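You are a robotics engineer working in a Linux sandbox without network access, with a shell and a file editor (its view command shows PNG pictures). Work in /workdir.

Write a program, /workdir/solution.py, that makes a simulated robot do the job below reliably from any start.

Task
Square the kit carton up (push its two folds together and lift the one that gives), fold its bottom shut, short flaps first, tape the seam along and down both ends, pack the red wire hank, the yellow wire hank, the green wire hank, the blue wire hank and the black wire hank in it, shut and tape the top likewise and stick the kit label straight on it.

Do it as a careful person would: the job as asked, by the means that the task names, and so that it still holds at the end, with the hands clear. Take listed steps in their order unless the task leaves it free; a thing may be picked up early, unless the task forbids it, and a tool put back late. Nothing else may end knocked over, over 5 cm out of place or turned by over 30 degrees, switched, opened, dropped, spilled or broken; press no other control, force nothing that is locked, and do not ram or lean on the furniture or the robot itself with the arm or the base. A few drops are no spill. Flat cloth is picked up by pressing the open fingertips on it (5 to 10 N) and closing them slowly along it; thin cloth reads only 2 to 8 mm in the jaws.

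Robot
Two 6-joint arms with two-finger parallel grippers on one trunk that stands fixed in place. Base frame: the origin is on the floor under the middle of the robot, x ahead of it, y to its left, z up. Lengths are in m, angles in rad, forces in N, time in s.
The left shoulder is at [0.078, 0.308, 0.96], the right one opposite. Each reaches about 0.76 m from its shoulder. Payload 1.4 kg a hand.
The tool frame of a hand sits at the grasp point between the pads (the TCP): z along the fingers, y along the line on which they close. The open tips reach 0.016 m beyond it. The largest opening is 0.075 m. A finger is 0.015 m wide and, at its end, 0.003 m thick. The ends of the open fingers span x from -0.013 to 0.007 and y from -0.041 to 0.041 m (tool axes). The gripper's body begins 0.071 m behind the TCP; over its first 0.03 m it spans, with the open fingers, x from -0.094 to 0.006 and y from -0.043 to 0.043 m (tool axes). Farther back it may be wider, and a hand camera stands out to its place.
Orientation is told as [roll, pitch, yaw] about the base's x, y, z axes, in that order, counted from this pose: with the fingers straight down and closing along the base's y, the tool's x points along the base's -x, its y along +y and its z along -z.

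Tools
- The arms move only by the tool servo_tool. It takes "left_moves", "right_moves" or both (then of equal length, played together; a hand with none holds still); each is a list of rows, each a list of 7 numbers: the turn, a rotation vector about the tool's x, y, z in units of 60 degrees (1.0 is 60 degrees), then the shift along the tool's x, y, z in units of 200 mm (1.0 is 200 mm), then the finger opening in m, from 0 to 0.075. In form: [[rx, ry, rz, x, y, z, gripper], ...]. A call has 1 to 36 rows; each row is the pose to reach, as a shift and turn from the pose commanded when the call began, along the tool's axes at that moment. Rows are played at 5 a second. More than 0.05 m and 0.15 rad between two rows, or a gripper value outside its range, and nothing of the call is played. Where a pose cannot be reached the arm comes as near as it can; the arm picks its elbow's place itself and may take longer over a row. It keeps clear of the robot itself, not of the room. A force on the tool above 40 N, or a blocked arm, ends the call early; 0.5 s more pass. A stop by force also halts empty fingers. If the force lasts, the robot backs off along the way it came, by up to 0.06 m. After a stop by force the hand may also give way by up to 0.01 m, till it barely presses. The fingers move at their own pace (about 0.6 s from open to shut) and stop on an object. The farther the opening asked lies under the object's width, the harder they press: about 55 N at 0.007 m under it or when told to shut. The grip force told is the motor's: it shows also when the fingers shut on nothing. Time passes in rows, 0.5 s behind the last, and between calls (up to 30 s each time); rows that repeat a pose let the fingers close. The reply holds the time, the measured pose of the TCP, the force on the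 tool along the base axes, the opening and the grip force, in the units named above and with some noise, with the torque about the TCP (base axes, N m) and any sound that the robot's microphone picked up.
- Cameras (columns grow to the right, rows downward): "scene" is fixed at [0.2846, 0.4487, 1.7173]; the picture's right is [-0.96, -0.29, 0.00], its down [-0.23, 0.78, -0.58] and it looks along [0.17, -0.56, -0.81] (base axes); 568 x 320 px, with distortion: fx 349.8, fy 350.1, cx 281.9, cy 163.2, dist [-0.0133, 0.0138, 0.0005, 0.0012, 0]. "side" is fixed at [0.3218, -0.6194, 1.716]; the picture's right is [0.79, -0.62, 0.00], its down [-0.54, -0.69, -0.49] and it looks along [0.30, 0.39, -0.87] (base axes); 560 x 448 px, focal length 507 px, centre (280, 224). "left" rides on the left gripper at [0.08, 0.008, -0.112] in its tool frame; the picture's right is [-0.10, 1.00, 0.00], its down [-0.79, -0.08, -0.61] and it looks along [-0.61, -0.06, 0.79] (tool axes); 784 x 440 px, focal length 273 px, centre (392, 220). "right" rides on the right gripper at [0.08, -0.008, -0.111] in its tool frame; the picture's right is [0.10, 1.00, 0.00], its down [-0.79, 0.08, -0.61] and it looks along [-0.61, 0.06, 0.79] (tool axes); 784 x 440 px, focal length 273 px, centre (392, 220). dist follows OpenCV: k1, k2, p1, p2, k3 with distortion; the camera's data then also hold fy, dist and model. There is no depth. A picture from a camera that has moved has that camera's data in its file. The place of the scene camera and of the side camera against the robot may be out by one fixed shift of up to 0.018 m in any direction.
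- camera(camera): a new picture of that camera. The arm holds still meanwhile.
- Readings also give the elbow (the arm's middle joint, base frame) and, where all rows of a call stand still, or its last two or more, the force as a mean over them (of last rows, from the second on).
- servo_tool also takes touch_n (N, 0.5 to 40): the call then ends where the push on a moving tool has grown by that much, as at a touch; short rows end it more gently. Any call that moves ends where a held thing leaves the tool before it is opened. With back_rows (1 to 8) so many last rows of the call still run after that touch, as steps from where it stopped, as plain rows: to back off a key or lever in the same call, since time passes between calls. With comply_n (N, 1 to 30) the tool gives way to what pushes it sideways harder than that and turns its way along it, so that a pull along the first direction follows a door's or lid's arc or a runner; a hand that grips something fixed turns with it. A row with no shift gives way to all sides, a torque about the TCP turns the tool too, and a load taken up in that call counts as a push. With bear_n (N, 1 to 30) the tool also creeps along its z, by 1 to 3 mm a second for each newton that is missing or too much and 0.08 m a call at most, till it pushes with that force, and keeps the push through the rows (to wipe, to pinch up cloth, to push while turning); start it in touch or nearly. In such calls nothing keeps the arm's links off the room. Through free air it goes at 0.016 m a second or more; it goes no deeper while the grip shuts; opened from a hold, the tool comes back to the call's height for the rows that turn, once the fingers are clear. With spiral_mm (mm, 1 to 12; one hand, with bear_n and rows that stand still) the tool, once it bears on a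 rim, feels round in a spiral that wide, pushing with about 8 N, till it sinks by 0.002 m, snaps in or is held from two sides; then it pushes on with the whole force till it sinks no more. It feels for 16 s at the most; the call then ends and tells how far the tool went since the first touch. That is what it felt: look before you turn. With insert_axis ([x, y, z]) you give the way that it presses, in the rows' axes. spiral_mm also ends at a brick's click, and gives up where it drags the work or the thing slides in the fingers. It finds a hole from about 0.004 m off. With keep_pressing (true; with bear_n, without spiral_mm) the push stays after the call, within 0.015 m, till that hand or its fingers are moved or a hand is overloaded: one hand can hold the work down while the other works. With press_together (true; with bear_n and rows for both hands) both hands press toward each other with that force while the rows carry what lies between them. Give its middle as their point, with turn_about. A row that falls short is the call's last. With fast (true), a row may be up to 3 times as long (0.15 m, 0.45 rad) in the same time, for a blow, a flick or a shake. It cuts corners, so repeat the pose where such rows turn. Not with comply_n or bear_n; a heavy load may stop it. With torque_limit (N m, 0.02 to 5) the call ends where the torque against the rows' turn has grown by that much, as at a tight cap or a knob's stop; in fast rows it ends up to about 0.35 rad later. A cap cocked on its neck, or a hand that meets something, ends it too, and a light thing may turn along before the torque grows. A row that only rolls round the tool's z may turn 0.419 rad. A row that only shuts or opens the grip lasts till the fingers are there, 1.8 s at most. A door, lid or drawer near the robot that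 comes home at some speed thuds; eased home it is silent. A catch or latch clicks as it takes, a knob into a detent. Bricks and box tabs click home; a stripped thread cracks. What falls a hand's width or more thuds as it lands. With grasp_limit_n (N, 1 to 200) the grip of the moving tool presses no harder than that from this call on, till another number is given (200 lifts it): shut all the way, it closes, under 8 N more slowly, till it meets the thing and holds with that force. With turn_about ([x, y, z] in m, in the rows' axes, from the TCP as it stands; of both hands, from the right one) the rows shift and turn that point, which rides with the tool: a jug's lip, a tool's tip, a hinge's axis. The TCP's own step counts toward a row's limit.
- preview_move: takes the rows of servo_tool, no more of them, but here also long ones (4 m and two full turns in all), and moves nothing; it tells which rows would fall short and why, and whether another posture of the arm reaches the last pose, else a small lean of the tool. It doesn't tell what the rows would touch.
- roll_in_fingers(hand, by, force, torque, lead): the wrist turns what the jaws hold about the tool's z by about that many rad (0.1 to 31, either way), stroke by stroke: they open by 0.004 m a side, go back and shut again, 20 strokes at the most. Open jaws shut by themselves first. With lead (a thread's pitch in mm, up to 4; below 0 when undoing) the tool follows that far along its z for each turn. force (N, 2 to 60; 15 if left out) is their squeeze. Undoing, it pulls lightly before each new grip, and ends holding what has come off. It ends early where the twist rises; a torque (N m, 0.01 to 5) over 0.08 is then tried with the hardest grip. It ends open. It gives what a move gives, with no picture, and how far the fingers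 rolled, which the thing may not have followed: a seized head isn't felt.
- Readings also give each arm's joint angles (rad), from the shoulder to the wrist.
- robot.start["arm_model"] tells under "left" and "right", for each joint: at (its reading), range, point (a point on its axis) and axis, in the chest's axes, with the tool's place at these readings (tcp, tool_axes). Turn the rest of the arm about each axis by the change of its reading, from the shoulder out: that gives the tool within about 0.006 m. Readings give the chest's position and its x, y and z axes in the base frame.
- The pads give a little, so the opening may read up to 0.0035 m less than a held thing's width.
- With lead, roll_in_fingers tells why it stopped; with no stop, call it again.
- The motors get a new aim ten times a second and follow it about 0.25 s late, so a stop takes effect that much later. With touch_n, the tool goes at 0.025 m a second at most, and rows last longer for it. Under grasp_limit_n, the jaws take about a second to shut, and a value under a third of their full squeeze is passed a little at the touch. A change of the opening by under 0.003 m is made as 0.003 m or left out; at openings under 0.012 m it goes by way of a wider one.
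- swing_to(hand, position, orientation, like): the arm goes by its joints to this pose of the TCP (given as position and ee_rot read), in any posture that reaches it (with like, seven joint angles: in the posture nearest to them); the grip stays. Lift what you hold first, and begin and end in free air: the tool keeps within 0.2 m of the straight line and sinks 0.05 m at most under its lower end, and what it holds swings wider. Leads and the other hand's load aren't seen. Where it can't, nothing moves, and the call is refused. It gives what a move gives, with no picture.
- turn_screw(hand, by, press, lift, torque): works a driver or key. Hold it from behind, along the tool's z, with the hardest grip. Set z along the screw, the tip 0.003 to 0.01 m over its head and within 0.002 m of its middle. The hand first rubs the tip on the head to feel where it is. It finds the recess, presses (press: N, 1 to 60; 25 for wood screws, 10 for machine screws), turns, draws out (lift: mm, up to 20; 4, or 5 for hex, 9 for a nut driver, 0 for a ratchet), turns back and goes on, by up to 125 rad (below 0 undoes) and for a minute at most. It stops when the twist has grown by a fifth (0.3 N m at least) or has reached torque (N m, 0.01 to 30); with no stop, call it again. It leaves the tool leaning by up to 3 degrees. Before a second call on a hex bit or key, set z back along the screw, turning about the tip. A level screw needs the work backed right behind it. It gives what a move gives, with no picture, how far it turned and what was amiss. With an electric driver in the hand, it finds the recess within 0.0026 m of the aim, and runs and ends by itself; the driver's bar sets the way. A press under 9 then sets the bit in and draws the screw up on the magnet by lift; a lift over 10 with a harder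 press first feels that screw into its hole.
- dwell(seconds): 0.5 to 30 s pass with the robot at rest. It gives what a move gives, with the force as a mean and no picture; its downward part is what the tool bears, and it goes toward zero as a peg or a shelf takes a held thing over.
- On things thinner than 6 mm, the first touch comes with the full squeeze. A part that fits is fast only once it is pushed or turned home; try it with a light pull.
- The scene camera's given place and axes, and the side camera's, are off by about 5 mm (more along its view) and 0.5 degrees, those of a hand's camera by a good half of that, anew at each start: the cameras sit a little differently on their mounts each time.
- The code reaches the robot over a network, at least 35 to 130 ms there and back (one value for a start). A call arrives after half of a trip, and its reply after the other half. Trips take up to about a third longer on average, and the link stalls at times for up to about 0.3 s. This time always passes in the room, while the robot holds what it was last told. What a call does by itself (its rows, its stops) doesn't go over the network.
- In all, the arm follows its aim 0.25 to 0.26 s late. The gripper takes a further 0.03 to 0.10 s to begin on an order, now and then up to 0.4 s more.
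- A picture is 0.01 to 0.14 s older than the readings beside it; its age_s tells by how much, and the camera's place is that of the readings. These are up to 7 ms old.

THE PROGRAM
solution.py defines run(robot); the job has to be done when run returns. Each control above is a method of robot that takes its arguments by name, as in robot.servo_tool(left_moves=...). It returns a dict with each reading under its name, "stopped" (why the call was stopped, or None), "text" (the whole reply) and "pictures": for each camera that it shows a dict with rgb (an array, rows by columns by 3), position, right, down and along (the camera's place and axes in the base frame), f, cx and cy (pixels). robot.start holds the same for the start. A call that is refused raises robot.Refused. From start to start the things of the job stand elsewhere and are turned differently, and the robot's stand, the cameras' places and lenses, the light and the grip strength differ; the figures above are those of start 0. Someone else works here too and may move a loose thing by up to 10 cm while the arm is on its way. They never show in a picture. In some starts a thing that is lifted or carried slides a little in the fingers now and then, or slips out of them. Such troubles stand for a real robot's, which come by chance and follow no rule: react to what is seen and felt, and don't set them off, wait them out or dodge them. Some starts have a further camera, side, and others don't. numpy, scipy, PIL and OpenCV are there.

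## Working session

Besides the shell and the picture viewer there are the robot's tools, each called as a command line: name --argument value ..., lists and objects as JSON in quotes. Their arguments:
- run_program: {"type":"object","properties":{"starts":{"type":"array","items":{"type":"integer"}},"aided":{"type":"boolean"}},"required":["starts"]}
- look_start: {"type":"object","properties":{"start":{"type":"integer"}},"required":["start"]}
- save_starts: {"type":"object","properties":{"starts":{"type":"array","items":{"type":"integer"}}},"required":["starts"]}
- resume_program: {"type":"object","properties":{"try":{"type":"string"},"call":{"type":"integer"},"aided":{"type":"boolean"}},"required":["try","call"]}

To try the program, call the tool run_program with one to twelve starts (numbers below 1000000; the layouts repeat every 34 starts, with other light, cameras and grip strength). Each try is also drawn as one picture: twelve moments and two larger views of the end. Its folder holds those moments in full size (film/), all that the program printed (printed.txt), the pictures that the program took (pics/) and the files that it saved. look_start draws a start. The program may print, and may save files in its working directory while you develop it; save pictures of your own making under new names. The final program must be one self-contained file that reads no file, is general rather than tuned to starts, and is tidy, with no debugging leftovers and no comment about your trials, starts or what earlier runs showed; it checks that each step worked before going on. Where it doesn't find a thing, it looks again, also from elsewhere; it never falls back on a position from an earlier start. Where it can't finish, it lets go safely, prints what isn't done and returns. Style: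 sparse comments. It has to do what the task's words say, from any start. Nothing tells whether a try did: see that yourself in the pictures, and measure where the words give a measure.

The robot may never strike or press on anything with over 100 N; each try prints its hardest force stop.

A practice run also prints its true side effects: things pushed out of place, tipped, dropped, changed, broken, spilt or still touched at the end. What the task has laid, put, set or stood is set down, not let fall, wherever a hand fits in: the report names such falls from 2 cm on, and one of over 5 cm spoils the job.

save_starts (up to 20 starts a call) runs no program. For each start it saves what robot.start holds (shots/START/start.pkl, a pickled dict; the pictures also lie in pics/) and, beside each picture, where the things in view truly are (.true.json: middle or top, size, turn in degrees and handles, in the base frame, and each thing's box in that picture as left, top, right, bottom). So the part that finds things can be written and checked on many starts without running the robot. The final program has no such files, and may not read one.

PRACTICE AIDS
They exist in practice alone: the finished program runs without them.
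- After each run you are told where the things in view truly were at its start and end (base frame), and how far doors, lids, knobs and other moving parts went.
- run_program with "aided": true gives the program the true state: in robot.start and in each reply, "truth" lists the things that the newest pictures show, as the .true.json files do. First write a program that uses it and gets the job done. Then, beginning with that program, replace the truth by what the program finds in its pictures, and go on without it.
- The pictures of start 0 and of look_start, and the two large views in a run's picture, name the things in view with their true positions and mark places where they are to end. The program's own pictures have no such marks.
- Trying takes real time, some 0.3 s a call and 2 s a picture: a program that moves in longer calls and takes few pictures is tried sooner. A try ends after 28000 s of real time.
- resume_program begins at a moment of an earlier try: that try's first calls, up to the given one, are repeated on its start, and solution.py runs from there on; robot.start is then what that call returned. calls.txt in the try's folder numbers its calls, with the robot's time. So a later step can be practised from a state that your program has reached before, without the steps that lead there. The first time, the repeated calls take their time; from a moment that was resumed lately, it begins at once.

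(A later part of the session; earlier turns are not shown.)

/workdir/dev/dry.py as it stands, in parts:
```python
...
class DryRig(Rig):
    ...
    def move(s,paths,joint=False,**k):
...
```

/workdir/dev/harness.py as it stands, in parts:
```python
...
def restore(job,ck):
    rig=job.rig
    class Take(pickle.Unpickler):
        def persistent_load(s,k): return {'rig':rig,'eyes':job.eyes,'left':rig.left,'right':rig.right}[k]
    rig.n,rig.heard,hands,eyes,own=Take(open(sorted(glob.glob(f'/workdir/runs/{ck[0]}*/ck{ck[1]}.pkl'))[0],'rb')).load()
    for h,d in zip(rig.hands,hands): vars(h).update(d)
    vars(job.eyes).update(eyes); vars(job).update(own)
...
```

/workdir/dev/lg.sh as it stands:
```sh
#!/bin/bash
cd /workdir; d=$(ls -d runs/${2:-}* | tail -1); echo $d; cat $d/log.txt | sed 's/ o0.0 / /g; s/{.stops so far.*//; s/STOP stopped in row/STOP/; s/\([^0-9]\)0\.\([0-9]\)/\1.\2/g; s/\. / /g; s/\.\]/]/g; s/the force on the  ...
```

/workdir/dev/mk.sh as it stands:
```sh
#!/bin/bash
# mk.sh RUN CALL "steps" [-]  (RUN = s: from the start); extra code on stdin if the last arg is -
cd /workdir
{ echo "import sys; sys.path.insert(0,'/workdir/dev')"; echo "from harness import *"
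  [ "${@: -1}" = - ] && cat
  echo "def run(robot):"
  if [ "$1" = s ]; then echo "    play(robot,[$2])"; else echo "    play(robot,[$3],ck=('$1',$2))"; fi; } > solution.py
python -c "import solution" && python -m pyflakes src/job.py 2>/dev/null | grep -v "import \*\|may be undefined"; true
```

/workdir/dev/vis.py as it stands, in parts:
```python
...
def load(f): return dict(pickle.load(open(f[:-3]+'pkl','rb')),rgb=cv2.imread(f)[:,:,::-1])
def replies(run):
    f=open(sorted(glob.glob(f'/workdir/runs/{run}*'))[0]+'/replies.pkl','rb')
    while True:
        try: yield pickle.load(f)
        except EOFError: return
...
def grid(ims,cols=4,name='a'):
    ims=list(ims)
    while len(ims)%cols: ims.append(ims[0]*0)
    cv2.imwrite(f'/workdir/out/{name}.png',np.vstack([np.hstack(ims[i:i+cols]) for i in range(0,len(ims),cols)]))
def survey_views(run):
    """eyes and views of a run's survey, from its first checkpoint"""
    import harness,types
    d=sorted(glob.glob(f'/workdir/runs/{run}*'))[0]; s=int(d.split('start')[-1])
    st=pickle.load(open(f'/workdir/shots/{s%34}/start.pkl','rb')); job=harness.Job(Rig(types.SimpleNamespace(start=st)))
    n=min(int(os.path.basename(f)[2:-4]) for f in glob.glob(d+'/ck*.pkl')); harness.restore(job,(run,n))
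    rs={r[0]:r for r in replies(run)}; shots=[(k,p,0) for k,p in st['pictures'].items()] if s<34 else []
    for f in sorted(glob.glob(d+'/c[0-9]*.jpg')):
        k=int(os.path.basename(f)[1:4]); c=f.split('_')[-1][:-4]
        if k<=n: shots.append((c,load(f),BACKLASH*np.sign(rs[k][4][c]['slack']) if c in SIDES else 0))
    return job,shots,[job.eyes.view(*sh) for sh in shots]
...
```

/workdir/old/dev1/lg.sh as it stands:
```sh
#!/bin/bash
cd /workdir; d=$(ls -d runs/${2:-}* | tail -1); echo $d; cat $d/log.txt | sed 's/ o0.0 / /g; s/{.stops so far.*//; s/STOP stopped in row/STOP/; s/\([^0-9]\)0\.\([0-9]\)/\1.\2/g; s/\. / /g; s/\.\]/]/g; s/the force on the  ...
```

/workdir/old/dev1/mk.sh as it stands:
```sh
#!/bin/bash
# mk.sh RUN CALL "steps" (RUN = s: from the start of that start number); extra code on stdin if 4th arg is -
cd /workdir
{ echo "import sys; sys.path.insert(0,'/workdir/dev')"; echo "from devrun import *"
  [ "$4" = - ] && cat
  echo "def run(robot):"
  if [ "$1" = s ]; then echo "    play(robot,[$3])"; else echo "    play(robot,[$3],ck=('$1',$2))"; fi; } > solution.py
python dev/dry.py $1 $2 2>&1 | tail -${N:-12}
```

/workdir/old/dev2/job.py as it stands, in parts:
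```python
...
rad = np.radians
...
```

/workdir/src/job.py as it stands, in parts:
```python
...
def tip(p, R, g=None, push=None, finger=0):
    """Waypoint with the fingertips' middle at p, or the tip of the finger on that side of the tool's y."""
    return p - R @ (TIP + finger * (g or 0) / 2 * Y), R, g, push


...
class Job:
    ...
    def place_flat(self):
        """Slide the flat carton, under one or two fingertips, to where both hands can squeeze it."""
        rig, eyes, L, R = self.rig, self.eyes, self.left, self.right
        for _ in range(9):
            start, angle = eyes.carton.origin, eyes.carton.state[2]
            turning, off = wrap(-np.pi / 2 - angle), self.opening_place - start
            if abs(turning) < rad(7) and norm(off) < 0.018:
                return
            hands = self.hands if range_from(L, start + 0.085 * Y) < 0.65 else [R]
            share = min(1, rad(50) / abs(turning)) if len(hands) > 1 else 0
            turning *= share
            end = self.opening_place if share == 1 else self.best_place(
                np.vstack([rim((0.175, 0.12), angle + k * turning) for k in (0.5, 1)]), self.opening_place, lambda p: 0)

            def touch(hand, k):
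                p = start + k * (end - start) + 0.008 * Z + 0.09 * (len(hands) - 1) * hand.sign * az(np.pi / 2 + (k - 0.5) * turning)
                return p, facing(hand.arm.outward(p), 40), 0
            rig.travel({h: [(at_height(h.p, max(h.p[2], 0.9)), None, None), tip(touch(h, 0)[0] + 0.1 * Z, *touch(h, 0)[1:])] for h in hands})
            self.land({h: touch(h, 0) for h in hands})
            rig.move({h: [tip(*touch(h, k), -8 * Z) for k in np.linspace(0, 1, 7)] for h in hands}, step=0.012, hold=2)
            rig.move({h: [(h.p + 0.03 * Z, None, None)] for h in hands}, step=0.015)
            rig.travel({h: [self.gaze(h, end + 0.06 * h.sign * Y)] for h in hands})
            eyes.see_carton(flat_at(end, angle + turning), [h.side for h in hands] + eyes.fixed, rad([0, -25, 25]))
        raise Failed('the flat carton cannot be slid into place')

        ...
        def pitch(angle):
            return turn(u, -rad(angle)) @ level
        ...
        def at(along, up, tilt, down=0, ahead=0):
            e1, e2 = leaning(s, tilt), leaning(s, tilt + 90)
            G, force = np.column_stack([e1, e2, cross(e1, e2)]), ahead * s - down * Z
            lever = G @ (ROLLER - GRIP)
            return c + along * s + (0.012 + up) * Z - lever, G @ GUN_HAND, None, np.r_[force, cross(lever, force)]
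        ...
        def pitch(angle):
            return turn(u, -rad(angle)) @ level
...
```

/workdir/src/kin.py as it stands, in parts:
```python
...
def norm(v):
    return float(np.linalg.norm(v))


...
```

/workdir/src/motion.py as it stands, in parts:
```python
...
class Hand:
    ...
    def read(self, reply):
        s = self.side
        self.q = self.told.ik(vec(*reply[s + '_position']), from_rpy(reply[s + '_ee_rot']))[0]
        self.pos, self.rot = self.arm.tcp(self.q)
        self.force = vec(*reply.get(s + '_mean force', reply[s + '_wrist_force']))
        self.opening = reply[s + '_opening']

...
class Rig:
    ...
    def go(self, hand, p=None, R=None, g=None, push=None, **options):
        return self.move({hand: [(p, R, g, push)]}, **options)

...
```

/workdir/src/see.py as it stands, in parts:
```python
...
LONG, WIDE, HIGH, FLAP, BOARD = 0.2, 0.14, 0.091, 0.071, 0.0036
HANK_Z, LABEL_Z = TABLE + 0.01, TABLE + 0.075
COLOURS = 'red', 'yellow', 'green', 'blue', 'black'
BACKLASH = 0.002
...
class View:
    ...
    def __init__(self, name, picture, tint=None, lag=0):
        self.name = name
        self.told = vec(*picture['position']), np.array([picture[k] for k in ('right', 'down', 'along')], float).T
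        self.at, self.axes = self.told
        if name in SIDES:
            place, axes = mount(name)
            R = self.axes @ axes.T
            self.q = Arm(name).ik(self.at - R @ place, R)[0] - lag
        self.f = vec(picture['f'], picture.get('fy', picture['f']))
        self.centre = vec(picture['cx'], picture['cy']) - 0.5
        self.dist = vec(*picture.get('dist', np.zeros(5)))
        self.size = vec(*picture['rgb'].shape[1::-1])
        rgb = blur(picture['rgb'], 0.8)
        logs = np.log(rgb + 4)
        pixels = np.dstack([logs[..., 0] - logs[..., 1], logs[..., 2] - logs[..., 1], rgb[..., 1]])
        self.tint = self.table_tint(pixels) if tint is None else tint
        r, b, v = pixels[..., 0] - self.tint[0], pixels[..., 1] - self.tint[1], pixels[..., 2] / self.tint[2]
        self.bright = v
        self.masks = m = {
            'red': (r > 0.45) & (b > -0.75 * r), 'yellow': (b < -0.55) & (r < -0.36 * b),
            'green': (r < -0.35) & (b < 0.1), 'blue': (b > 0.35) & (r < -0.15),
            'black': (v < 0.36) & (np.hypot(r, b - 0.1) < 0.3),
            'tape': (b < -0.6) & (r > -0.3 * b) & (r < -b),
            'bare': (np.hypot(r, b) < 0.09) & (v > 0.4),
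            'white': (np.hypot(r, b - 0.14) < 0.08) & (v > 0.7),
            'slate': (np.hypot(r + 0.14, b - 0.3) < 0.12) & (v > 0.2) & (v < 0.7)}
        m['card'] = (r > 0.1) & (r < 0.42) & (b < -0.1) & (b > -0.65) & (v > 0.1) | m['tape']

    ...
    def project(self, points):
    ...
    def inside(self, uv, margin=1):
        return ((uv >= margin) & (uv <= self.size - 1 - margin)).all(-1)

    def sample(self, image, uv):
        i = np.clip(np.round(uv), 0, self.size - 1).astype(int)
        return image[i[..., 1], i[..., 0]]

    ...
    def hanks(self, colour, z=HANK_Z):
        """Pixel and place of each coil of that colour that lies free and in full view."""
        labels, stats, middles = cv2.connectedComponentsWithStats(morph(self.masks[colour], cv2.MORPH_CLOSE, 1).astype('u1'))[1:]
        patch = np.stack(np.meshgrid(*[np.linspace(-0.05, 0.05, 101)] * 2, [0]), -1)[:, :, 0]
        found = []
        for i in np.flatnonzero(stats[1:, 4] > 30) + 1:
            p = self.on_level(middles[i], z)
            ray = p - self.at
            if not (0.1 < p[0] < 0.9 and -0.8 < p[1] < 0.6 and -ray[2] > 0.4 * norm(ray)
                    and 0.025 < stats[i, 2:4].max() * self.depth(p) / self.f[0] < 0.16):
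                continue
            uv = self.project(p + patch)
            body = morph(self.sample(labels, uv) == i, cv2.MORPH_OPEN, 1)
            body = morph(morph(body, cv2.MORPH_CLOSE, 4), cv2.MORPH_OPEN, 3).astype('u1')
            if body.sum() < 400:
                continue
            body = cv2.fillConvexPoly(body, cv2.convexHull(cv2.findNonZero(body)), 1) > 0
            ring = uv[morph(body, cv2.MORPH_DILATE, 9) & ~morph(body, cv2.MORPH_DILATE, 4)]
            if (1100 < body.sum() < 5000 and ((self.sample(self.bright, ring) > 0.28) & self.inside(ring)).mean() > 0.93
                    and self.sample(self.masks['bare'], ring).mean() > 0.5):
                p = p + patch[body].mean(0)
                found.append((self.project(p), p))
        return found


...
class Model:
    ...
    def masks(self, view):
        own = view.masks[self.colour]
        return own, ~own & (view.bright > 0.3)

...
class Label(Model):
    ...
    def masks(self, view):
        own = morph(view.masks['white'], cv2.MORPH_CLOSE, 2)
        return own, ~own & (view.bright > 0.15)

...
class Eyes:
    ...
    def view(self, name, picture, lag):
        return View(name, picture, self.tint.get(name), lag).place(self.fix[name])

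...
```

```bash
cd /workdir; H=400 dev/lg.sh 150 068_start3 | grep -v "cam \|^      " | sed -n '8,200p' | grep -v "over:\|take_hank:\|clear_hanks:" | head -90; python dev/sheet.py 068_start5 2 0.8 22-24; cp out/a.png out/b.png; python dev/sheet.py 068_start15 2 0.8 22-25
```

```text
#16 t28.6 survey:68  L[.3 .3 .999] F[-0 -0 -6] e[0 0 -1][0 0 0] R[.301 -.3 1 ] F[-7 0 -5] e[1 0 0][0 0 0]
survey .7114178408800764
CHECKPOINT 18
== report
hk red[-3 -2] yel[-7 -4] gre[3 6] blu[-10 2] bla[-5 1] Carton[-1 -3].2 Label[0 1]-.1
CHECKPOINT 18
== plan
plan [ .44  -.235  .74 ] [ .45  -.135  .74 ] [ .45 -.14  .74]
CHECKPOINT 18
== clear_hanks
hank moved [-.005 -.001  .002]
parked black [.49 .04 .75] [.493 .036 .75 ]
hank moved [ .001  .001 -0   ]
parked red [.39 .03 .75] [.391 .028 .75 ]
CHECKPOINT 55
== square_up
#56 t92.8 place_flat:194  R[.507 -.337 .854] F[1 0 3] e[-2 0 -4][1 1 -1]
#57 t94.2 land:204  R[.504 -.338 .773] F[1 0 4] e[-5 -1 -6][0 1 -1]
#58 t96.2 land:207  R[.517 -.339 .767] F[-4 1 9] e[8 -2 11][0 -2 -1]
#59 t100.0 place_flat:196  R[.442 -.244 .768] F[6 -2 4] e[14 -7 9][-1 -4 -2]
#60 t101.3 place_flat:197  R[.43 -.239 .791] F[-1 -1 -5] e[3 -2 3][0 -1 -1]
#61 t103.5 place_flat:198  R[.287 -.3 .963] F[0 2 -5] e[2 -2 2][0 -1 -1]
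carton lying [ .451 -.246] [-47   1   0   0   0   0] 129 [.04 0  ]
#65 t107.7 place_flat:194  L[.409 -.152 .855] F[3 -3 4] e[-2 -1 -3][0 1 0] R[.471 -.331 .857] F[-8 2 1] e[0 -3 -1][0 0 -1]
#66 t109.1 land:204  L[.406 -.151 .771] F[2 -1 2] e[-5 1 -7][0 1 0] R[.467 -.331 .774] F[0 1 4] e[-4 -2 -4][0 1 -1]
#67 t111.1 land:207  L[.411 -.158 .767] F[-1 2 8] e[1 -6 11][-1 0 0] R[.481 -.332 .767] F[-3 0 9] e[10 -3 11][0 -3 -1]
#68 t115.0 place_flat:196  L[.455 -.152 .764] F[-11 10 14] e[-9 -10 6][-2 2 -2] R[.41 -.325 .768] F[7 -3 1] e[16 -7 10][-1 -4 -2]
#69 t116.8 place_flat:197  L[.461 -.145 .79 ] F[-1 1 -5] e[-3 -4 2][-1 1 0] R[.397 -.32 .789] F[-1 -0 -6] e[2 -1 0][0 0 -1]
#70 t119.0 place_flat:198  L[.34 -.058 .966] F[6 -6 1] e[-3 -4 5][-1 1 -1] R[.287 -.296 .964] F[0 -2 -5] e[2 1 3][0 -1 0]
carton lying [ .454 -.252] [-73   2   0   0   0   0] 180 [.03 0  ]
#75 t122.6 place_flat:194  L[.428 -.155 .851] F[-10 11 0] e[-5 -2 -7][0 2 0] R[.455 -.342 .855] F[-8 1 1] e[0 -2 -4][0 0 -1]
#76 t124.0 land:204  L[.427 -.154 .771] F[1 -2 4] e[-6 0 -7][0 2 0] R[.452 -.342 .774] F[1 0 4] e[-3 -2 -4][0 1 -1]
#77 t126.0 land:207  L[.433 -.159 .767] F[-3 4 8] e[0 -6 11][-2 0 0] R[.466 -.344 .768] F[-2 0 10] e[11 -4 11][0 -3 -1]
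#78 t128.6 place_flat:196  L[.441 -.148 .766] F[6 -10 5] e[-5 -12 8][-2 0 -1] R[.429 -.329 .768] F[7 -3 1] e[15 -6 10][-1 -4 -2]
#79 t130.3 place_flat:197  L[.44 -.14 .79] F[1 -1 -4] e[-5 -4 2][-1 1 -1] R[.416 -.324 .789] F[-0 -1 -6] e[2 -1 1][0 0 -1]
#80 t132.5 place_flat:198  L[.338 -.058 .966] F[6 -6 2] e[-4 -4 4][-1 1 -1] R[.286 -.3 .963] F[-2 -2 -5] e[1 -2 2][0 -1 -1]
carton lying [ .448 -.242] [-82   2  -0   0   0   0] 192 [.03 .01]
#85 t135.9 place_flat:194  L[.428 -.144 .85 ] F[-10 10 0] e[-5 -1 -8][0 2 0] R[.441 -.331 .856] F[-7 1 1] e[0 0 -2][0 1 -1]
#86 t137.4 land:204  L[.429 -.144 .772] F[-0 -1 4] e[-3 -1 -7][-1 2 0] R[.438 -.332 .775] F[1 1 4] e[-4 -1 -4][0 1 -1]
#87 t139.4 land:207  L[.434 -.149 .767] F[-4 2 8] e[1 -5 11][-2 0 0] R[.452 -.336 .768] F[-3 1 10] e[11 -4 12][0 -3 -1]
#88 t142.0 place_flat:196  L[.435 -.147 .766] F[5 -9 6] e[-4 -11 8][-2 0 -1] R[.437 -.33 .768] F[7 -2 1] e[16 -6 9][0 -4 -1]
#89 t143.9 place_flat:197  L[.435 -.139 .789] F[1 -0 -5] e[-3 -3 1][-1 1 0] R[.424 -.325 .79 ] F[0 -2 -5] e[3 -2 2][0 0 -1]
#90 t146.1 place_flat:198  L[.339 -.058 .966] F[8 -6 2] e[-4 -3 5][-1 1 -1] R[.286 -.298 .963] F[-1 -1 -6] e[1 0 2][0 -1 -1]
carton lying [ .446 -.24 ] [-83   2  -0   0   0   0] 186 [.03 0  ]
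#95 t149.4 place_flat:194  L[.427 -.141 .851] F[-9 10 0] e[-5 -1 -8][0 2 0] R[.44 -.331 .856] F[-6 2 1] e[0 -2 -2][0 0 -1]
#96 t151.0 land:204  L[.427 -.142 .772] F[-1 -0 3] e[-6 -1 -6][-1 1 0] R[.437 -.33 .776] F[-0 2 4] e[-3 -1 -2][0 0 -1]
#97 t153.1 land:207  L[.432 -.147 .767] F[-6 6 9] e[0 -6 10][-2 0 0] R[.45 -.333 .768] F[-4 0 11] e[10 -3 11][0 -3 -1]
#98 t155.8 place_flat:196  L[.432 -.145 .766] F[2 -5 10] e[-5 -9 7][-2 0 -1] R[.437 -.328 .768] F[7 -2 1] e[16 -4 9][0 -4 -1]
#99 t157.4 place_flat:197  L[.434 -.139 .788] F[-2 1 -5] e[-4 -3 0][-1 1 0] R[.425 -.325 .79 ] F[-1 -1 -5] e[3 -1 2][0 0 -1]
#100 t159.7 place_flat:198  L[.339 -.058 .966] F[7 -6 1] e[-3 -4 5][-1 1 -1] R[.285 -.299 .964] F[-1 -0 -4] e[-1 -1 3][0 -1 -1]
carton lying [ .449 -.238] [-83   2  -0   0   0   0] 197 [.03 0  ]
#105 t163.6 squeeze_open:226  L[.419 -.047 .849] F[-10 7 0] e[-1 2 -5][0 0 0] R[.464 -.438 .852] F[-10 6 -1] o.0111 e[-2 -2 -4][0 0 0]
carton lying [ .446 -.238] [-83   2  -0   0  -0   0] 119 [.01 .01]
#109 t165.6 land:204  L[.417 -.046 .769] F[1 -3 4] e[-3 2 -5][0 1 0] R[.464 -.437 .773] F[0 1 3] o.0111 e[-3 -2 -3][1 0 0]
#110 t167.6 land:207  L[.419 -.048 .758] F[-2 2 8] e[-1 1 6][-1 1 0] R[.466 -.438 .759] F[1 -1 6] o.0109 e[-1 -2 5][0 0 0]
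#111 t168.8 land:207  L[.419 -.048 .757] F[-1 2 9] e[-1 0 10][-1 1 0] R[.466 -.438 .759] F[-2 1 6] o.0109 e[-1 -2 9][0 0 0]
#112 t170.4 squeeze_open:238  L[.419 -.068 .758] F[-9 11 7] e[-3 0 1][0 1 0] R[.466 -.439 .76 ] F[2 -0 -2] o.0109 e[0 -1 1][0 0 0]
#113 t171.8 squeeze_open:238  L[.422 -.079 .758] F[-11 15 9] e[-2 9 1][1 1 0] R[.466 -.439 .76 ] F[0 1 -2] o.0108 e[0 -1 1][0 0 0]
#114 t172.8 squeeze_open:238  L[.422 -.079 .758] F[-10 17 10] e[-2 11 1][2 1 0] R[.466 -.439 .76 ] F[0 0 -3] o.0109 e[0 -1 1][0 0 0]
#115 t174.0 squeeze_open:248  L[.422 -.079 .76 ] F[9 -2 3] e[0 0 2][0 0 0] R[.464 -.434 .761] F[0 -5 1] o.0107 e[-2 5 1][1 0 1]
#116 t175.2 squeeze_open:251  L[.422 -.081 .761] F[6 6 3] e[0 -2 3][0 0 0] R[.465 -.432 .765] F[-4 -9 0] o.01 e[-1 7 6][2 0 0]
span .3410536031993704 .33665411991211663
#117 t176.7 squeeze_open:251  L[.422 -.078 .759] F[2 2 1] e[1 1 2][0 0 0] R[.465 -.436 .766] F[1 -3 1] o.0108 e[-1 3 2][1 0 1] STOP 2 (left hand): blo
span .3410536031993704 .3432432505860836
#118 t178.2 squeeze_open:251  L[.421 -.083 .76 ] F[-3 21 10] e[-1 -4 3][-1 0 0] R[.465 -.428 .777] F[9 -23 -2] o.0095 e[0 11 3][2 0 0]
span .3410536031993704 .3310257255730126
#119 t179.2 squeeze_open:251  L[.421 -.082 .76 ] F[-4 21 11] e[-1 -4 3][-1 0 0] R[.464 -.426 .789] F[4 -20 -1] o.0095 e[-2 12 6][2 1 0]
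span .3410536031993704 .328716553891386
#120 t180.4 squeeze_open:251  L[.421 -.081 .759] F[-6 18 10] e[-1 -2 2][0 0 0] R[.463 -.421 .809] F[3 -14 -1] o.01 e[-2 11 7][2 1 0]
span .3410536031993704 .32583883250531775
#121 t181.6 squeeze_open:251  L[.421 -.079 .758] F[-3 11 11] e[-1 0 1][0 0 0] R[.461 -.415 .828] F[10 -12 1] o.0104 e[-3 9 6][1 1 0]
span .3410536031993704 .3209744494255844
#122 t185.3 squeeze_open:256  L[.421 -.077 .757] F[-3 6 11] e[0 2 0][0 0 0] R[.459 -.4 .854] F[-12 6 -1] o.0111 e[-2 3 1][1 1 0]
#123 t187.4 break_creases:273  L[.422 -.072 .756] F[6 -4 1] e[1 3 1][0 0 1] R[.466 -.413 .872] F[12 -8 0] o.0501 e[0 5 -1][1 1 0]
#124 t188.2 break_creases:274 swing_to R[.465 -.415 .871] F[8 -4 1] o.0501 e[-1 3 -2][1 1 0]
#125 t189.2 break_creases:274  R[.465 -.417 .868] F[11 -6 -0] o.0501 e[-1 1 -5][0 1 0]
#126 t190.3 break_creases:274  R[.467 -.418 .872] F[0 0 -5] o.0501 e[1 0 -1][0 0 0]
#127 t191.9 break_creases:275  R[.464 -.421 .811] F[2 -0 3] o.0501 e[-2 0 -3][0 0 0]
#128 t195.5 break_creases:276  R[.447 -.254 .888] F[7 -3 13] o.0512 e[1 -2 1][-1 -1 0]
#129 t198.5 break_creases:278  L[.398 .122 .955] F[9 -3 -0] e[1 -1 -1][-1 0 0]
#130 t200.8 break_creases:279  R[.431 -.175 .862] F[-3 -5 13] o.0497 e[-3 -8 7][0 0 0]
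#131 t209.3 break_creases:280 dwell L[.396 .123 .954] F[7 -2 -0] e[-2 0 -1][-1 0 0] R[.431 -.175 .862] F[-2 -5 13] o.0498 e[-3 -7 8][-1 0 0]
#132 t212.0 break_creases:281  R[.448 -.269 .953] F[1 1 -2] o.0501 e[2 2 2][1 0 0]
CHECKPOINT 132
== stand_up
#133 t213.2 stand_up:287  R[.448 -.269 1.002] F[-10 0 -5] o.0501 e[2 2 1][1 0 0]
carton lying [ .448 -.184] [-82  89   0  -4   1   1] 166 [.01 .03]
#137 t218.6 stand_up:297  R[.307 -.226 .908] F[1 -2 3] o.0501 e[-2 -1 -4][-1 1 0]
#138 t219.6 stand_up:298  R[.31 -.224 .914] F[0 -1 3] o.0501 e[1 2 2][0 0 0]
#139 t220.9 stand_up:299  R[.354 -.218 .889] F[-6 -2 4] o.0501 e[2 2 2][0 0 0]
/workdir/runs/068_start5 4
/workdir/runs/068_start15 4
```

View /workdir/out/a.png

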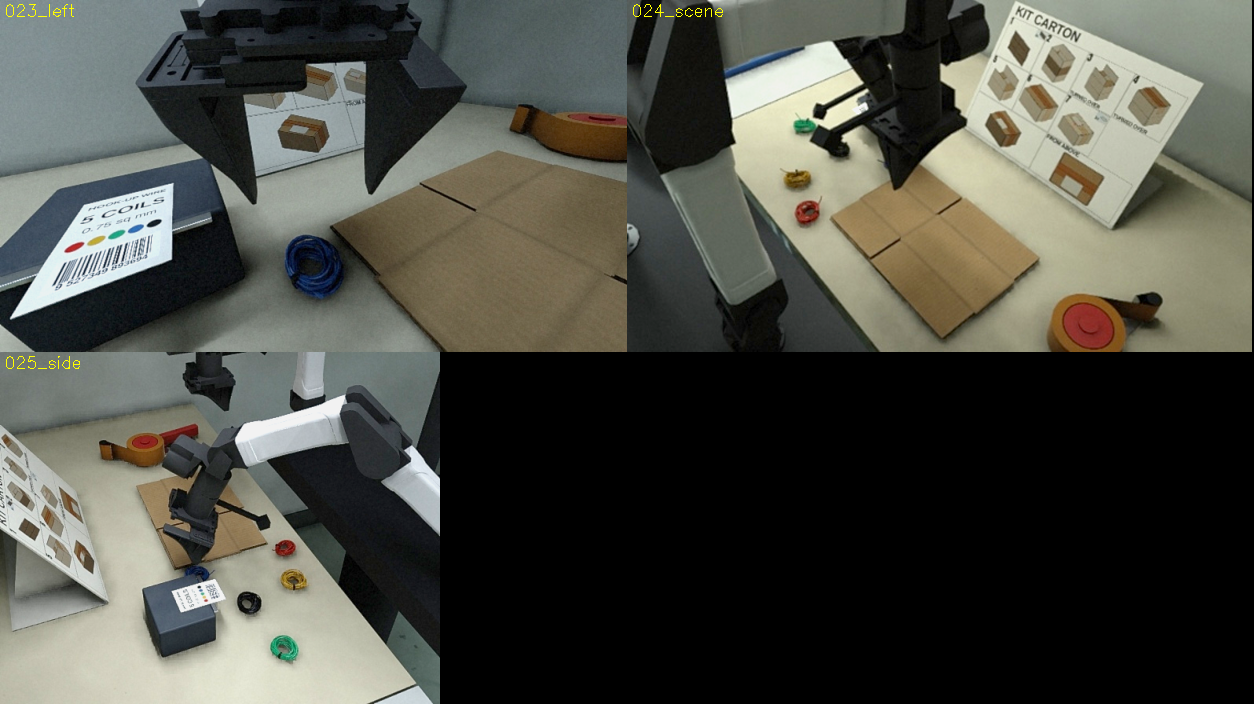

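```bash
cd /workdir; H=400 dev/lg.sh 170 068_start3 | sed -n '/^== stand_up/,$p' | grep -v "cam " | head -34; cat >> dev/vis.py <<'E'
def at_call(run,n):
    """job restored from the last checkpoint before call n, and the view of picture n"""
    import harness,types
    d=sorted(glob.glob(f'/workdir/runs/{run}*'))[0]
    job=harness.Job(Rig(types.SimpleNamespace(start=pickle.load(open('/workdir/shots/0/start.pkl','rb')))))
    cks=sorted(int(os.path.basename(f)[2:-4]) for f in glob.glob(d+'/ck*.pkl')); harness.restore(job,(run,max([k for k in cks if k<=n] or cks[:1])))
    return job
def view_of(job,run,n):
    d=sorted(glob.glob(f'/workdir/runs/{run}*'))[0]; f=glob.glob(d+f'/c{n:03d}_*.jpg')[0]; c=f.split('_')[-1][:-4]; p=load(f)
    r=[r for r in replies(run) if r[0]==n][0]; V=job.eyes.view(c,p,BACKLASH*np.sign(r[4][c]['slack']) if c in SIDES else 0); V.rgb=p['rgb']; V.truth=r[3].get('truth'); V.tag=f'{n} {c}'; return V
def maskpic(V):
    im=np.zeros((*V.bright.shape,3),'u1')
    for k,c in dict(bare=(200,200,200),card=(60,120,190),white=(255,255,255),slate=(120,80,60),black=(70,0,70),red=(0,0,255),yellow=(0,220,220),green=(0,200,0),blue=(255,80,0)).items(): im[V.masks[k]]=c
    return im
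E
cd dev; cat > t28.py <<'E'
from vis import *
ims=[]
for run,n in(('068_start15',23),('068_start5',22)):
    job=at_call(run,n); V=view_of(job,run,n); print(job.eyes.tint['left'],V.hanks('blue'),job.eyes.hanks['blue'],job.eyes.front,job.eyes.side)
    uv=V.project(job.eyes.hanks['blue']).astype(int); print(V.bright[uv[1]-70:uv[1]+71:14,uv[0]-70:uv[0]+71:14].round(2))
    ims+=[V.rgb[:,:,::-1][:300,200:600],maskpic(V)[:300,200:600]]
grid(ims)
E
python t28.py
```

```text
== stand_up
#133 t213.2 stand_up:287  R[.448 -.269 1.002] F[-10 0 -5] o.0501 e[2 2 1][1 0 0]
      LW=91 RW=91
      C[.449, -.186, .742] yaw-81.0 tilt0 LW=91 RW=91
carton lying [ .448 -.184] [-82  89   0  -4   1   1] 166 [.01 .03]
#137 t218.6 stand_up:297  R[.307 -.226 .908] F[1 -2 3] o.0501 e[-2 -1 -4][-1 1 0]
#138 t219.6 stand_up:298  R[.31 -.224 .914] F[0 -1 3] o.0501 e[1 2 2][0 0 0]
#139 t220.9 stand_up:299  R[.354 -.218 .889] F[-6 -2 4] o.0501 e[2 2 2][0 0 0]
#140 t223.0 stand_up:300  R[.369 -.21 .912] F[-2 1 1] o.0027 e[17 9 25][2 -6 0]
      C[.455, -.182, .744] yaw-84.0 tilt3 KBF=-19 LW=91 RW=91
#141 t226.2 stand_up:303  R[.519 -.165 1.006] F[-4 -3 15] o.0026 e[-1 -10 36][0 -4 -1]
      C[.423, -.145, .849] yaw-91.0 tilt63 KBF=-12 KTF=-1 LW=93 RW=93
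#142 t227.4 stand_up:304  R[.518 -.166 1.006] F[6 1 15] o.0026 e[-2 -11 46][1 -5 -1]
      C[.423, -.145, .849] yaw-91.0 tilt64 KBF=-11 KTF=-2 LW=93 RW=93
#143 t229.0 stand_up:305  R[.518 -.161 .981] F[-0 -1 4] o.0396 e[-2 -6 21][1 -2 -1]
      C[.417, -.138, .839] yaw-92.0 tilt59 KBF=-7 KTF=-2 LW=90 RW=90
#144 t230.2 stand_up:306  R[.521 -.153 1.023] F[10 4 3] o.0396 e[1 2 3][1 -1 0]
      C[.421, -.139, .846] yaw-91.0 tilt62 KBF=-7 KTF=-1 LW=89 RW=89
CHECKPOINT 144
== fold_short
#145 t234.7 fold_pair:327  L[.441 .018 1.041] F[-13 6 -8] e[-2 0 -3][-1 0 0] R[.442 -.291 1.038] F[10 -3 4] o.0025 e[0 -3 -6][-1 1 0]
      C[.492, -.108, .997] yaw172.0 tilt114 FTF=1 KBF=-7 LW=82 RW=82
      C[.492, -.108, .998] yaw172.0 tilt114 FTF=1 KBF=-7 LW=82 RW=82
carton inverted [ .521 -.217] [-124   94    1    0    0    0] 7 [.33 .51]
Traceback (most recent call last):
  File "/workdir/dev/harness.py", line 65, in play
    try: (name(job,*args) if callable(name) else getattr(job,name)(*args))
                                                 ~~~~~~~~~~~~~~~~~^^^^^^^
  File "/workdir/src/job.py", line 335, in fold_short
    on = self.fold_pair(False, 150)
  File "/workdir/src/job.py", line 329, in fold_pair
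    rig.move({h: [on(h, 0, out=.03, up=.07), on(h, 0, out=.02)] for h in self.hands})
    ~~~~~~~~^^^^^^^^^^^^^^^^^^^^^^^^^^^^^^^^^^^^^^^^^^^^^^^^^^^^^^^^^^^^^^^^^^^^^^^^^^^^
  File "/workdir/src/motion.py", line 121, in move
[ -0.06   -0.07  119.043] [] [ 0.476 -0.041  0.75 ] 0.19700000000000012 0.348000000000001
[[0.65 0.61 0.63 0.65 0.65 0.66 0.63 0.65 0.67 0.68 0.66]
 [0.6  0.59 0.56 0.53 0.47 0.46 0.51 0.53 0.59 0.58 0.57]
 [0.53 0.5  0.48 0.32 0.14 0.23 0.27 0.39 0.48 0.55 0.57]
 [0.46 0.43 0.34 0.06 0.16 0.22 0.16 0.08 0.48 0.55 0.52]
 [0.19 0.33 0.18 0.06 0.14 0.1  0.05 0.28 0.42 0.48 0.42]
 [0.33 0.14 0.19 0.09 0.01 0.06 0.02 0.12 0.39 0.42 0.32]
 [0.31 0.3  0.09 0.07 0.12 0.02 0.02 0.14 0.49 0.47 0.41]
 [0.33 0.26 0.25 0.12 0.32 0.08 0.2  0.35 0.66 0.65 0.59]
 [0.35 0.29 0.27 0.28 0.57 0.69 0.77 0.82 0.84 0.79 0.72]
 [0.41 0.39 0.49 0.78 0.84 0.89 0.89 0.91 0.95 0.94 0.84]
 [0.77 0.87 0.92 0.93 0.97 0.97 0.99 0.99 0.97 0.95 0.91]]
[  0.037  -0.163 164.213] [] [ 0.499 -0.009  0.749] 0.24200000000000013 0.3530000000000011
[[0.59 0.56 0.52 0.53 0.52 0.54 0.6  0.62 0.64 0.68 0.74]
 [0.56 0.47 0.4  0.37 0.38 0.41 0.46 0.5  0.6  0.68 0.75]
 [0.58 0.48 0.38 0.27 0.18 0.15 0.15 0.3  0.53 0.63 0.73]
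 [0.56 0.49 0.41 0.14 0.03 0.07 0.1  0.04 0.34 0.61 0.73]
 [0.55 0.5  0.37 0.09 0.03 0.05 0.1  0.01 0.2  0.65 0.76]
 [0.65 0.58 0.47 0.02 0.02 0.24 0.02 0.04 0.5  0.72 0.67]
 [0.74 0.74 0.69 0.1  0.11 0.1  0.09 0.11 0.66 0.73 0.78]
 [0.87 0.83 0.81 0.79 0.27 0.23 0.15 0.82 0.84 0.84 0.84]
 [0.98 0.97 0.9  0.84 0.8  0.73 0.72 0.73 0.88 0.98 1.02]
 [1.04 0.97 0.86 0.75 0.59 0.45 0.53 0.51 0.48 0.52 0.62]
 [1.03 0.92 0.81 0.65 0.08 0.06 0.05 0.05 0.2  0.38 0.54]]
```

View /workdir/out/a.png

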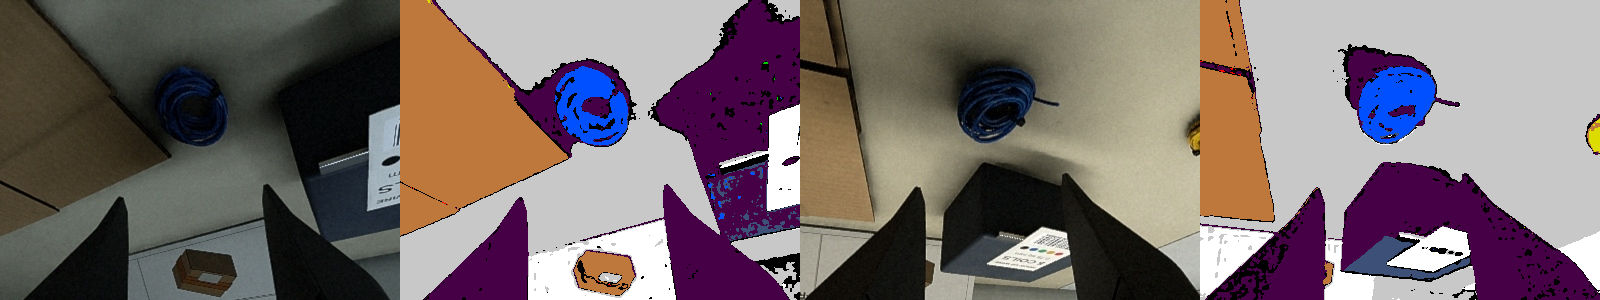

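```bash
cd /workdir; grep -n "def stand_up" -A24 old/dev2/job.py; for f in $(grep -l "stand_up" runs/0[3-6]*/log.txt); do echo $f; done | tail -4; f=$(grep -l "== stand_up" runs/0[3-6][0-7]*/log.txt | tail -1); sed -n '/== stand_up/,/== fold/p' $f | grep -v "cam " | cut -c1-170 | head -24
```

```text
138:    def stand_up(self, spot=vec(0.43, -0.14, 0)):
139-        """Take the lying tube by its upper near flap and set it down on its other end."""
140-        rig, R = self.rig, self.right
141-        c, u, wall = self.eyes.lying()
142-        v = np.cross(Z, u)
143-        level = tool_axes(v * np.cos(rad(25)) - u * np.sin(rad(25)), x=u)
144-        pitch = lambda a: turn(u, -rad(a)) @ level
145-        grip = c + (0.02 + WIDE * np.cos(rad(wall))) * u - 0.1 * v + 0.147 * Z
146-        back = -pitch(30)[:, 2]
147-        rig.move({R: [(R.p + 0.04 * Z, None, None), (grip + 0.05 * back + 0.08 * Z, pitch(60), 0.05), (grip + 0.05 * back, pitch(30), 0.05)]})
148-        rig.settle(R)
149-        rig.move({R: [(grip, None, None)]})
150-        rig.move({R: [(None, None, 0)]}, hold=4)
151-        top = spot + vec(0.07, -0.02, 0.96)
152-        self.eyes.note('scene')
153-        hang = turn(Z, -np.arctan2(v[1], v[0])) @ pitch(90)
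154-        rig.move({R: [(grip + 0.06 * Z, pitch(45), 0), (top + 0.05 * Z, hang, 0), (top + 0.01 * Z, hang, 0)]})
155-        self.eyes.note('scene')
156-        rig.move({R: [(top, hang, 0)]}, step=0.005)
157-        rig.move({R: [(None, None, 0.04)]}, hold=3)
158-        rig.move({R: [(top + 0.06 * Z, hang, 0.04)]})
159-        self.eyes.note('scene')
160-
161-    def finger_on_flap(self, hand, c, across, half, angle, force=0.0, out=0.0, up=0.0, r=0.052):
162-        inward = -SIDES[hand.side] * across
runs/043_start20/log.txt
runs/068_start3/log.txt
== stand_up
#29 t58.0  R[0.373 -0.224 0.908][-1.08 -0.22 2.14] F[0. 1. 6.] o0.0502 e[-1 0 -2][0 1 0]
#30 t59.3  R[0.409 -0.196 0.889][-1.09 -0.21 2.14] F[-6. -4. 3.] o0.0502 e[1 0 2][0 0 0]
#31 t61.1  R[0.428 -0.192 0.918][-1.2 -0.16 2.17] F[-1. -2. 3.] o0.0028 e[20 4 31][1 -7 0]
      C[0.51, -0.158, 0.745] yaw-82.0 tilt4 KBF=-19 LW=89 RW=89
#33 t64.7  R[0.507 -0.16 0.97 ][-0.03 -0.44 1.58] F[-4. -1. 2.] o0.0025 e[7 0 0][0 -2 0]
      C[0.366, -0.142, 0.862] yaw-92.0 tilt87 KBF=-2 LW=90 RW=90
#35 t66.0  R[0.504 -0.16 0.965][-0.02 -0.43 1.57] F[17. 2. 7.] o0.0025 e[4 0 5][0 -1 0]
      C[0.36, -0.142, 0.862] yaw-92.0 tilt90 KBF=-0 LW=90 RW=90
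#36 t67.7  R[0.501 -0.161 0.961][-0. -0.43 1.56] F[14. 2. 5.] o0.0397 e[1 -1 1][0 0 -1]
      C[0.359, -0.145, 0.856] yaw-92.0 tilt90 KBF=-4 LW=90 RW=90
#37 t68.9  R[0.506 -0.16 1.027][-0.17 -0.48 1.63] F[-5. -0. -6.] o0.0397 e[6 0 7][1 -2 -1]
CHECKPOINT 38
```

```bash
cd /workdir; python - <<'E'
s=open('src/job.py').read()
s=s.replace("* u - 0.1 * v + 0.147 * Z\n","* u - 0.1 * v + 0.158 * Z\n")
s=s.replace('''        rig.move({R: [(grip + 0.06 * Z, pitch(45), 0), (top + 0.05 * Z, hang, 0), (top + 0.01 * Z, hang, 0)]})
        rig.go(R, top, step=0.005)
''','''        rig.move({R: [(grip + 0.06 * Z, pitch(45), 0), (top + vec(-0.09, 0, 0.06), hang, 0)]}, hold=2)
        rig.move({R: [(top + vec(-0.035, 0, 0.025), hang, 0), (top, hang, 0)]}, step=0.01)
''')
s=s.replace('''            rig.move({h: [tip(*touch(h, k), -8 * Z) for k in np.linspace(0, 1, 7)] for h in hands}, step=0.012, hold=2)
''','''            beyond = {h: 0.1 + 0.011 / max(norm(touch(h, 1)[0] - touch(h, 0)[0]), 0.01) for h in hands}
            rig.move({h: [tip(*touch(h, k), -8 * Z) for k in np.linspace(0, 1 + beyond[h], 7)] for h in hands}, step=0.012, hold=2)
''').replace("abs(turning) < rad(7) and norm(off) < 0.018","abs(turning) < rad(8) and norm(off) < 0.02")
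open('src/job.py','w').write(s)
s=open('src/see.py').read()
s=s.replace('''        self.bright = v
''','''        self.bright = v
        self.close = self.at[2] < TABLE + 0.25
''').replace("'black': (v < 0.36) &","'black': (v < (0.15 if self.close else 0.36)) &")
s=s.replace('''            if (1100 < body.sum() < 5000 and ((self.sample(self.bright, ring) > 0.28) & self.inside(ring)).mean() > 0.93
                    and self.sample(self.masks['bare'], ring).mean() > 0.5):
''','''            lit = (self.sample(self.bright, ring) > (0.12 if self.close else 0.28)) & self.inside(ring)
            free = lit.mean() > 0.8 if self.close else lit.mean() > 0.93 and self.sample(self.masks['bare'], ring).mean() > 0.5
            if 1100 < body.sum() < 5000 and free:
''').replace("HANK_Z, LABEL_Z = TABLE + 0.01,","HANK_Z, LABEL_Z = TABLE + 0.011,")
open('src/see.py','w').write(s)
E
cd dev; cat > t28.py <<'E'
from vis import *
ims=[]
for run,n,c in(('068_start15',23,'blue'),('068_start5',22,'blue'),('068_start3',22,'black'),('068_start3',36,'black')):
    job=at_call(run,n); n=[k for k in range(n-2,n+3) if glob.glob(f'/workdir/runs/{run}/c{k:03d}_left.jpg')][0]; V=view_of(job,run,n); print(V.at,V.hanks(c),[(t['centre'],t['size']) for t in V.truth if 'hank' in t['name'] and norm(t['centre']-job.eyes.hanks[c])<.05])
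    ims+=[V.rgb[:,:,::-1][:260,220:580],maskpic(V)[:260,220:580]]
grid(ims)
E
python t28.py; cd ..; dev/mk.sh 068_start3 132 "'stand_up','fold_short','turn_box','fold_long','take_gun','tape','put_gun_back','tip_over','set_upright'"
```

```text
[0.363 0.017 0.899] [(array([392.876, 112.377]), array([ 0.476, -0.039,  0.751]))] [([0.47, -0.038, 0.753], [0.048, 0.068, 0.026])]
[ 0.381 -0.054  0.899] [(array([393.589, 107.786]), array([ 0.497, -0.007,  0.751]))] [([0.496, -0.003, 0.753], [0.048, 0.068, 0.026])]
[0.405 0.086 0.902] [(array([380.465, 106.182]), array([0.499, 0.01 , 0.751]))] [([0.505, 0.007, 0.753], [0.065, 0.046, 0.026])]
[0.409 0.106 0.926] [(array([382.269, 130.177]), array([0.494, 0.039, 0.751]))] [([0.5, 0.038, 0.753], [0.065, 0.046, 0.026])]
```

View /workdir/out/a.png

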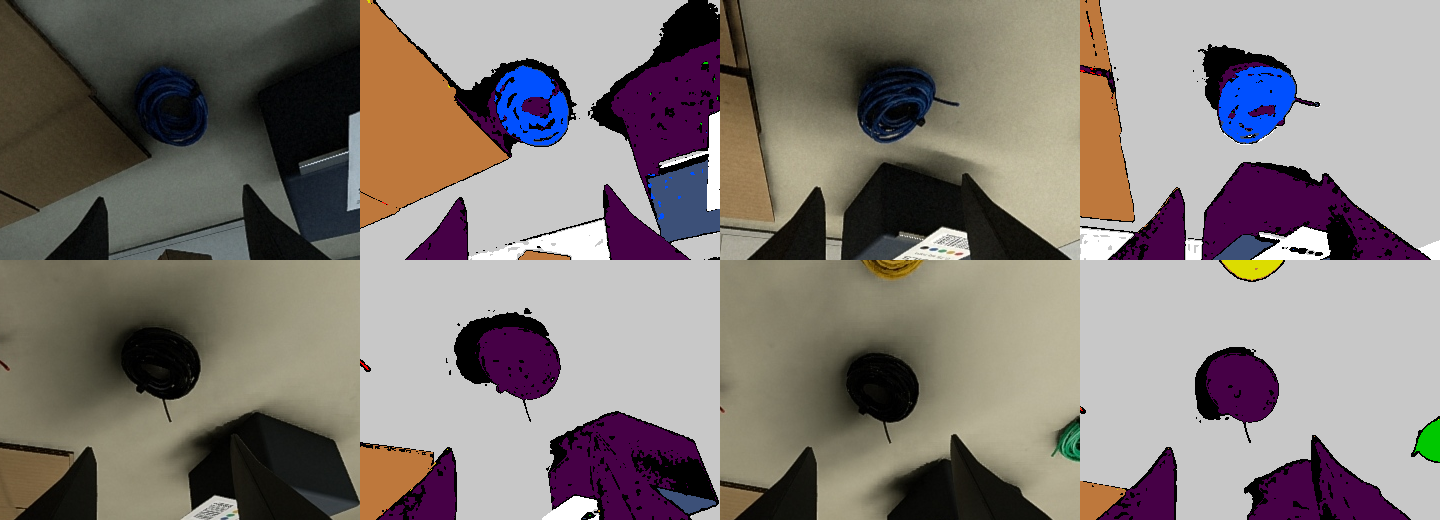

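resume_program --try "068_start3" --call 132 --aided true

```text
start 3: the program ran to its end; ended at 393 s after 85 calls; force stops 0; side effects: none; picture: runs/069_start3/film.png
truly, at the start (base frame, m): kit carton middle [0.485, -0.277, 0.742], turned -57.0 degrees; wire hank middle [0.402, -0.073, 0.753], turned -22.0 degrees; kit carton inside top [0.452, -0.298, 0.813], turned -57.0 degrees; wire hank middle [0.43, 0.107, 0.753], turned -36.0 degrees; wire hank middle [0.642, 0.151, 0.753], turned 54.0 degrees; wire hank middle [0.525, 0.229, 0.753], turned 86.0 degrees; wire hank middle [0.505, 0.007, 0.753], turned 0.0 degrees; kit label middle [0.631, -0.012, 0.815], turned -65.0 degrees; kit carton left bottom flap middle [0.404, -0.294, 0.748], turned to 0.0 degrees (shut 90.0, open 0.0); kit carton left wall middle [0.469, -0.252, 0.748], turned to 2.0 degrees (shut 90.0, open 0.0); kit carton front bottom flap middle [0.417, -0.321, 0.742], turned to 0.0 degrees (shut 90.0, open 0.0); kit carton left top flap middle [0.533, -0.209, 0.748], turned to 0.0 degrees (shut 90.0, open 0.0); kit carton front top flap middle [0.553, -0.232, 0.742], turned to 0.0 degrees (shut 90.0, open 0.0); kit carton back bottom flap middle [0.494, -0.438, 0.751], turned to 0.0 degrees (shut 90.0, open 0.0); kit carton back wall middle [0.562, -0.394, 0.751], turned to 178.0 degrees (shut 90.0, open 0.0); kit carton back top flap middle [0.63, -0.349, 0.751], turned to 0.0 degrees (shut 90.0, open 0.0)
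truly, at the end (base frame, m): kit carton middle [0.541, -0.066, 0.856], turned 144.0 degrees; wire hank middle [0.395, 0.026, 0.753], turned -70.0 degrees; kit carton inside top [0.499, -0.124, 0.896], turned 144.0 degrees; wire hank middle [0.43, 0.107, 0.753], turned -36.0 degrees; wire hank middle [0.642, 0.151, 0.753], turned 54.0 degrees; wire hank middle [0.525, 0.229, 0.753], turned 86.0 degrees; wire hank middle [0.5, 0.038, 0.753], turned 1.0 degrees; kit label middle [0.631, -0.012, 0.815], turned -65.0 degrees; kit carton left bottom flap middle [0.551, -0.16, 0.899], turned to 88.5 degrees (shut 90.0, open 0.0); kit carton back bottom flap middle [0.468, -0.155, 0.924], turned to 53.2 degrees (shut 90.0, open 0.0); kit carton left wall middle [0.579, -0.182, 0.856], turned to 87.2 degrees (shut 90.0, open 0.0); kit carton back wall middle [0.452, -0.179, 0.856], turned to 92.8 degrees (shut 90.0, open 0.0); kit carton front bottom flap middle [0.526, -0.086, 0.927], turned to 45.1 degrees (shut 90.0, open 0.0); kit carton right bottom flap middle [0.441, -0.085, 0.899], turned to 88.7 degrees (shut 90.0, open 0.0); kit carton left top flap middle [0.579, -0.182, 0.779], turned to 0.0 degrees (shut 90.0, open 0.0); kit carton back top flap middle [0.451, -0.179, 0.775], turned to -1.2 degrees (shut 90.0, open 0.0)
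truly, parts that move: kit carton left bottom flap turns from 90 (shut) to 0 (open) degrees: 0 at the start, 0 to 146.4 on the way, 88.5 at the end; kit carton left wall turns from 90 (shut) to 0 (open) degrees: 2 at the start, 2 to 135 on the way, 87.2 at the end; kit carton front bottom flap turns from 90 (shut) to 0 (open) degrees: 0 at the start, -1.5 to 90.3 on the way, 45.1 at the end; kit carton left top flap turns from 90 (shut) to 0 (open) degrees: 0 at the start, 0 to 0 on the way, 0 at the end; kit carton front top flap turns from 90 (shut) to 0 (open) degrees: 0 at the start, -0.3 to 1.9 on the way, 1.6 at the end; kit carton back bottom flap turns from 90 (shut) to 0 (open) degrees: 0 at the start, -19.1 to 90.3 on the way, 53.2 at the end; kit carton back wall turns from 90 (shut) to 0 (open) degrees: 178 at the start, 45 to 178 on the way, 92.8 at the end; kit carton back top flap turns from 90 (shut) to 0 (open) degrees: 0 at the start, -2.7 to 7 on the way, -1.2 at the end
```

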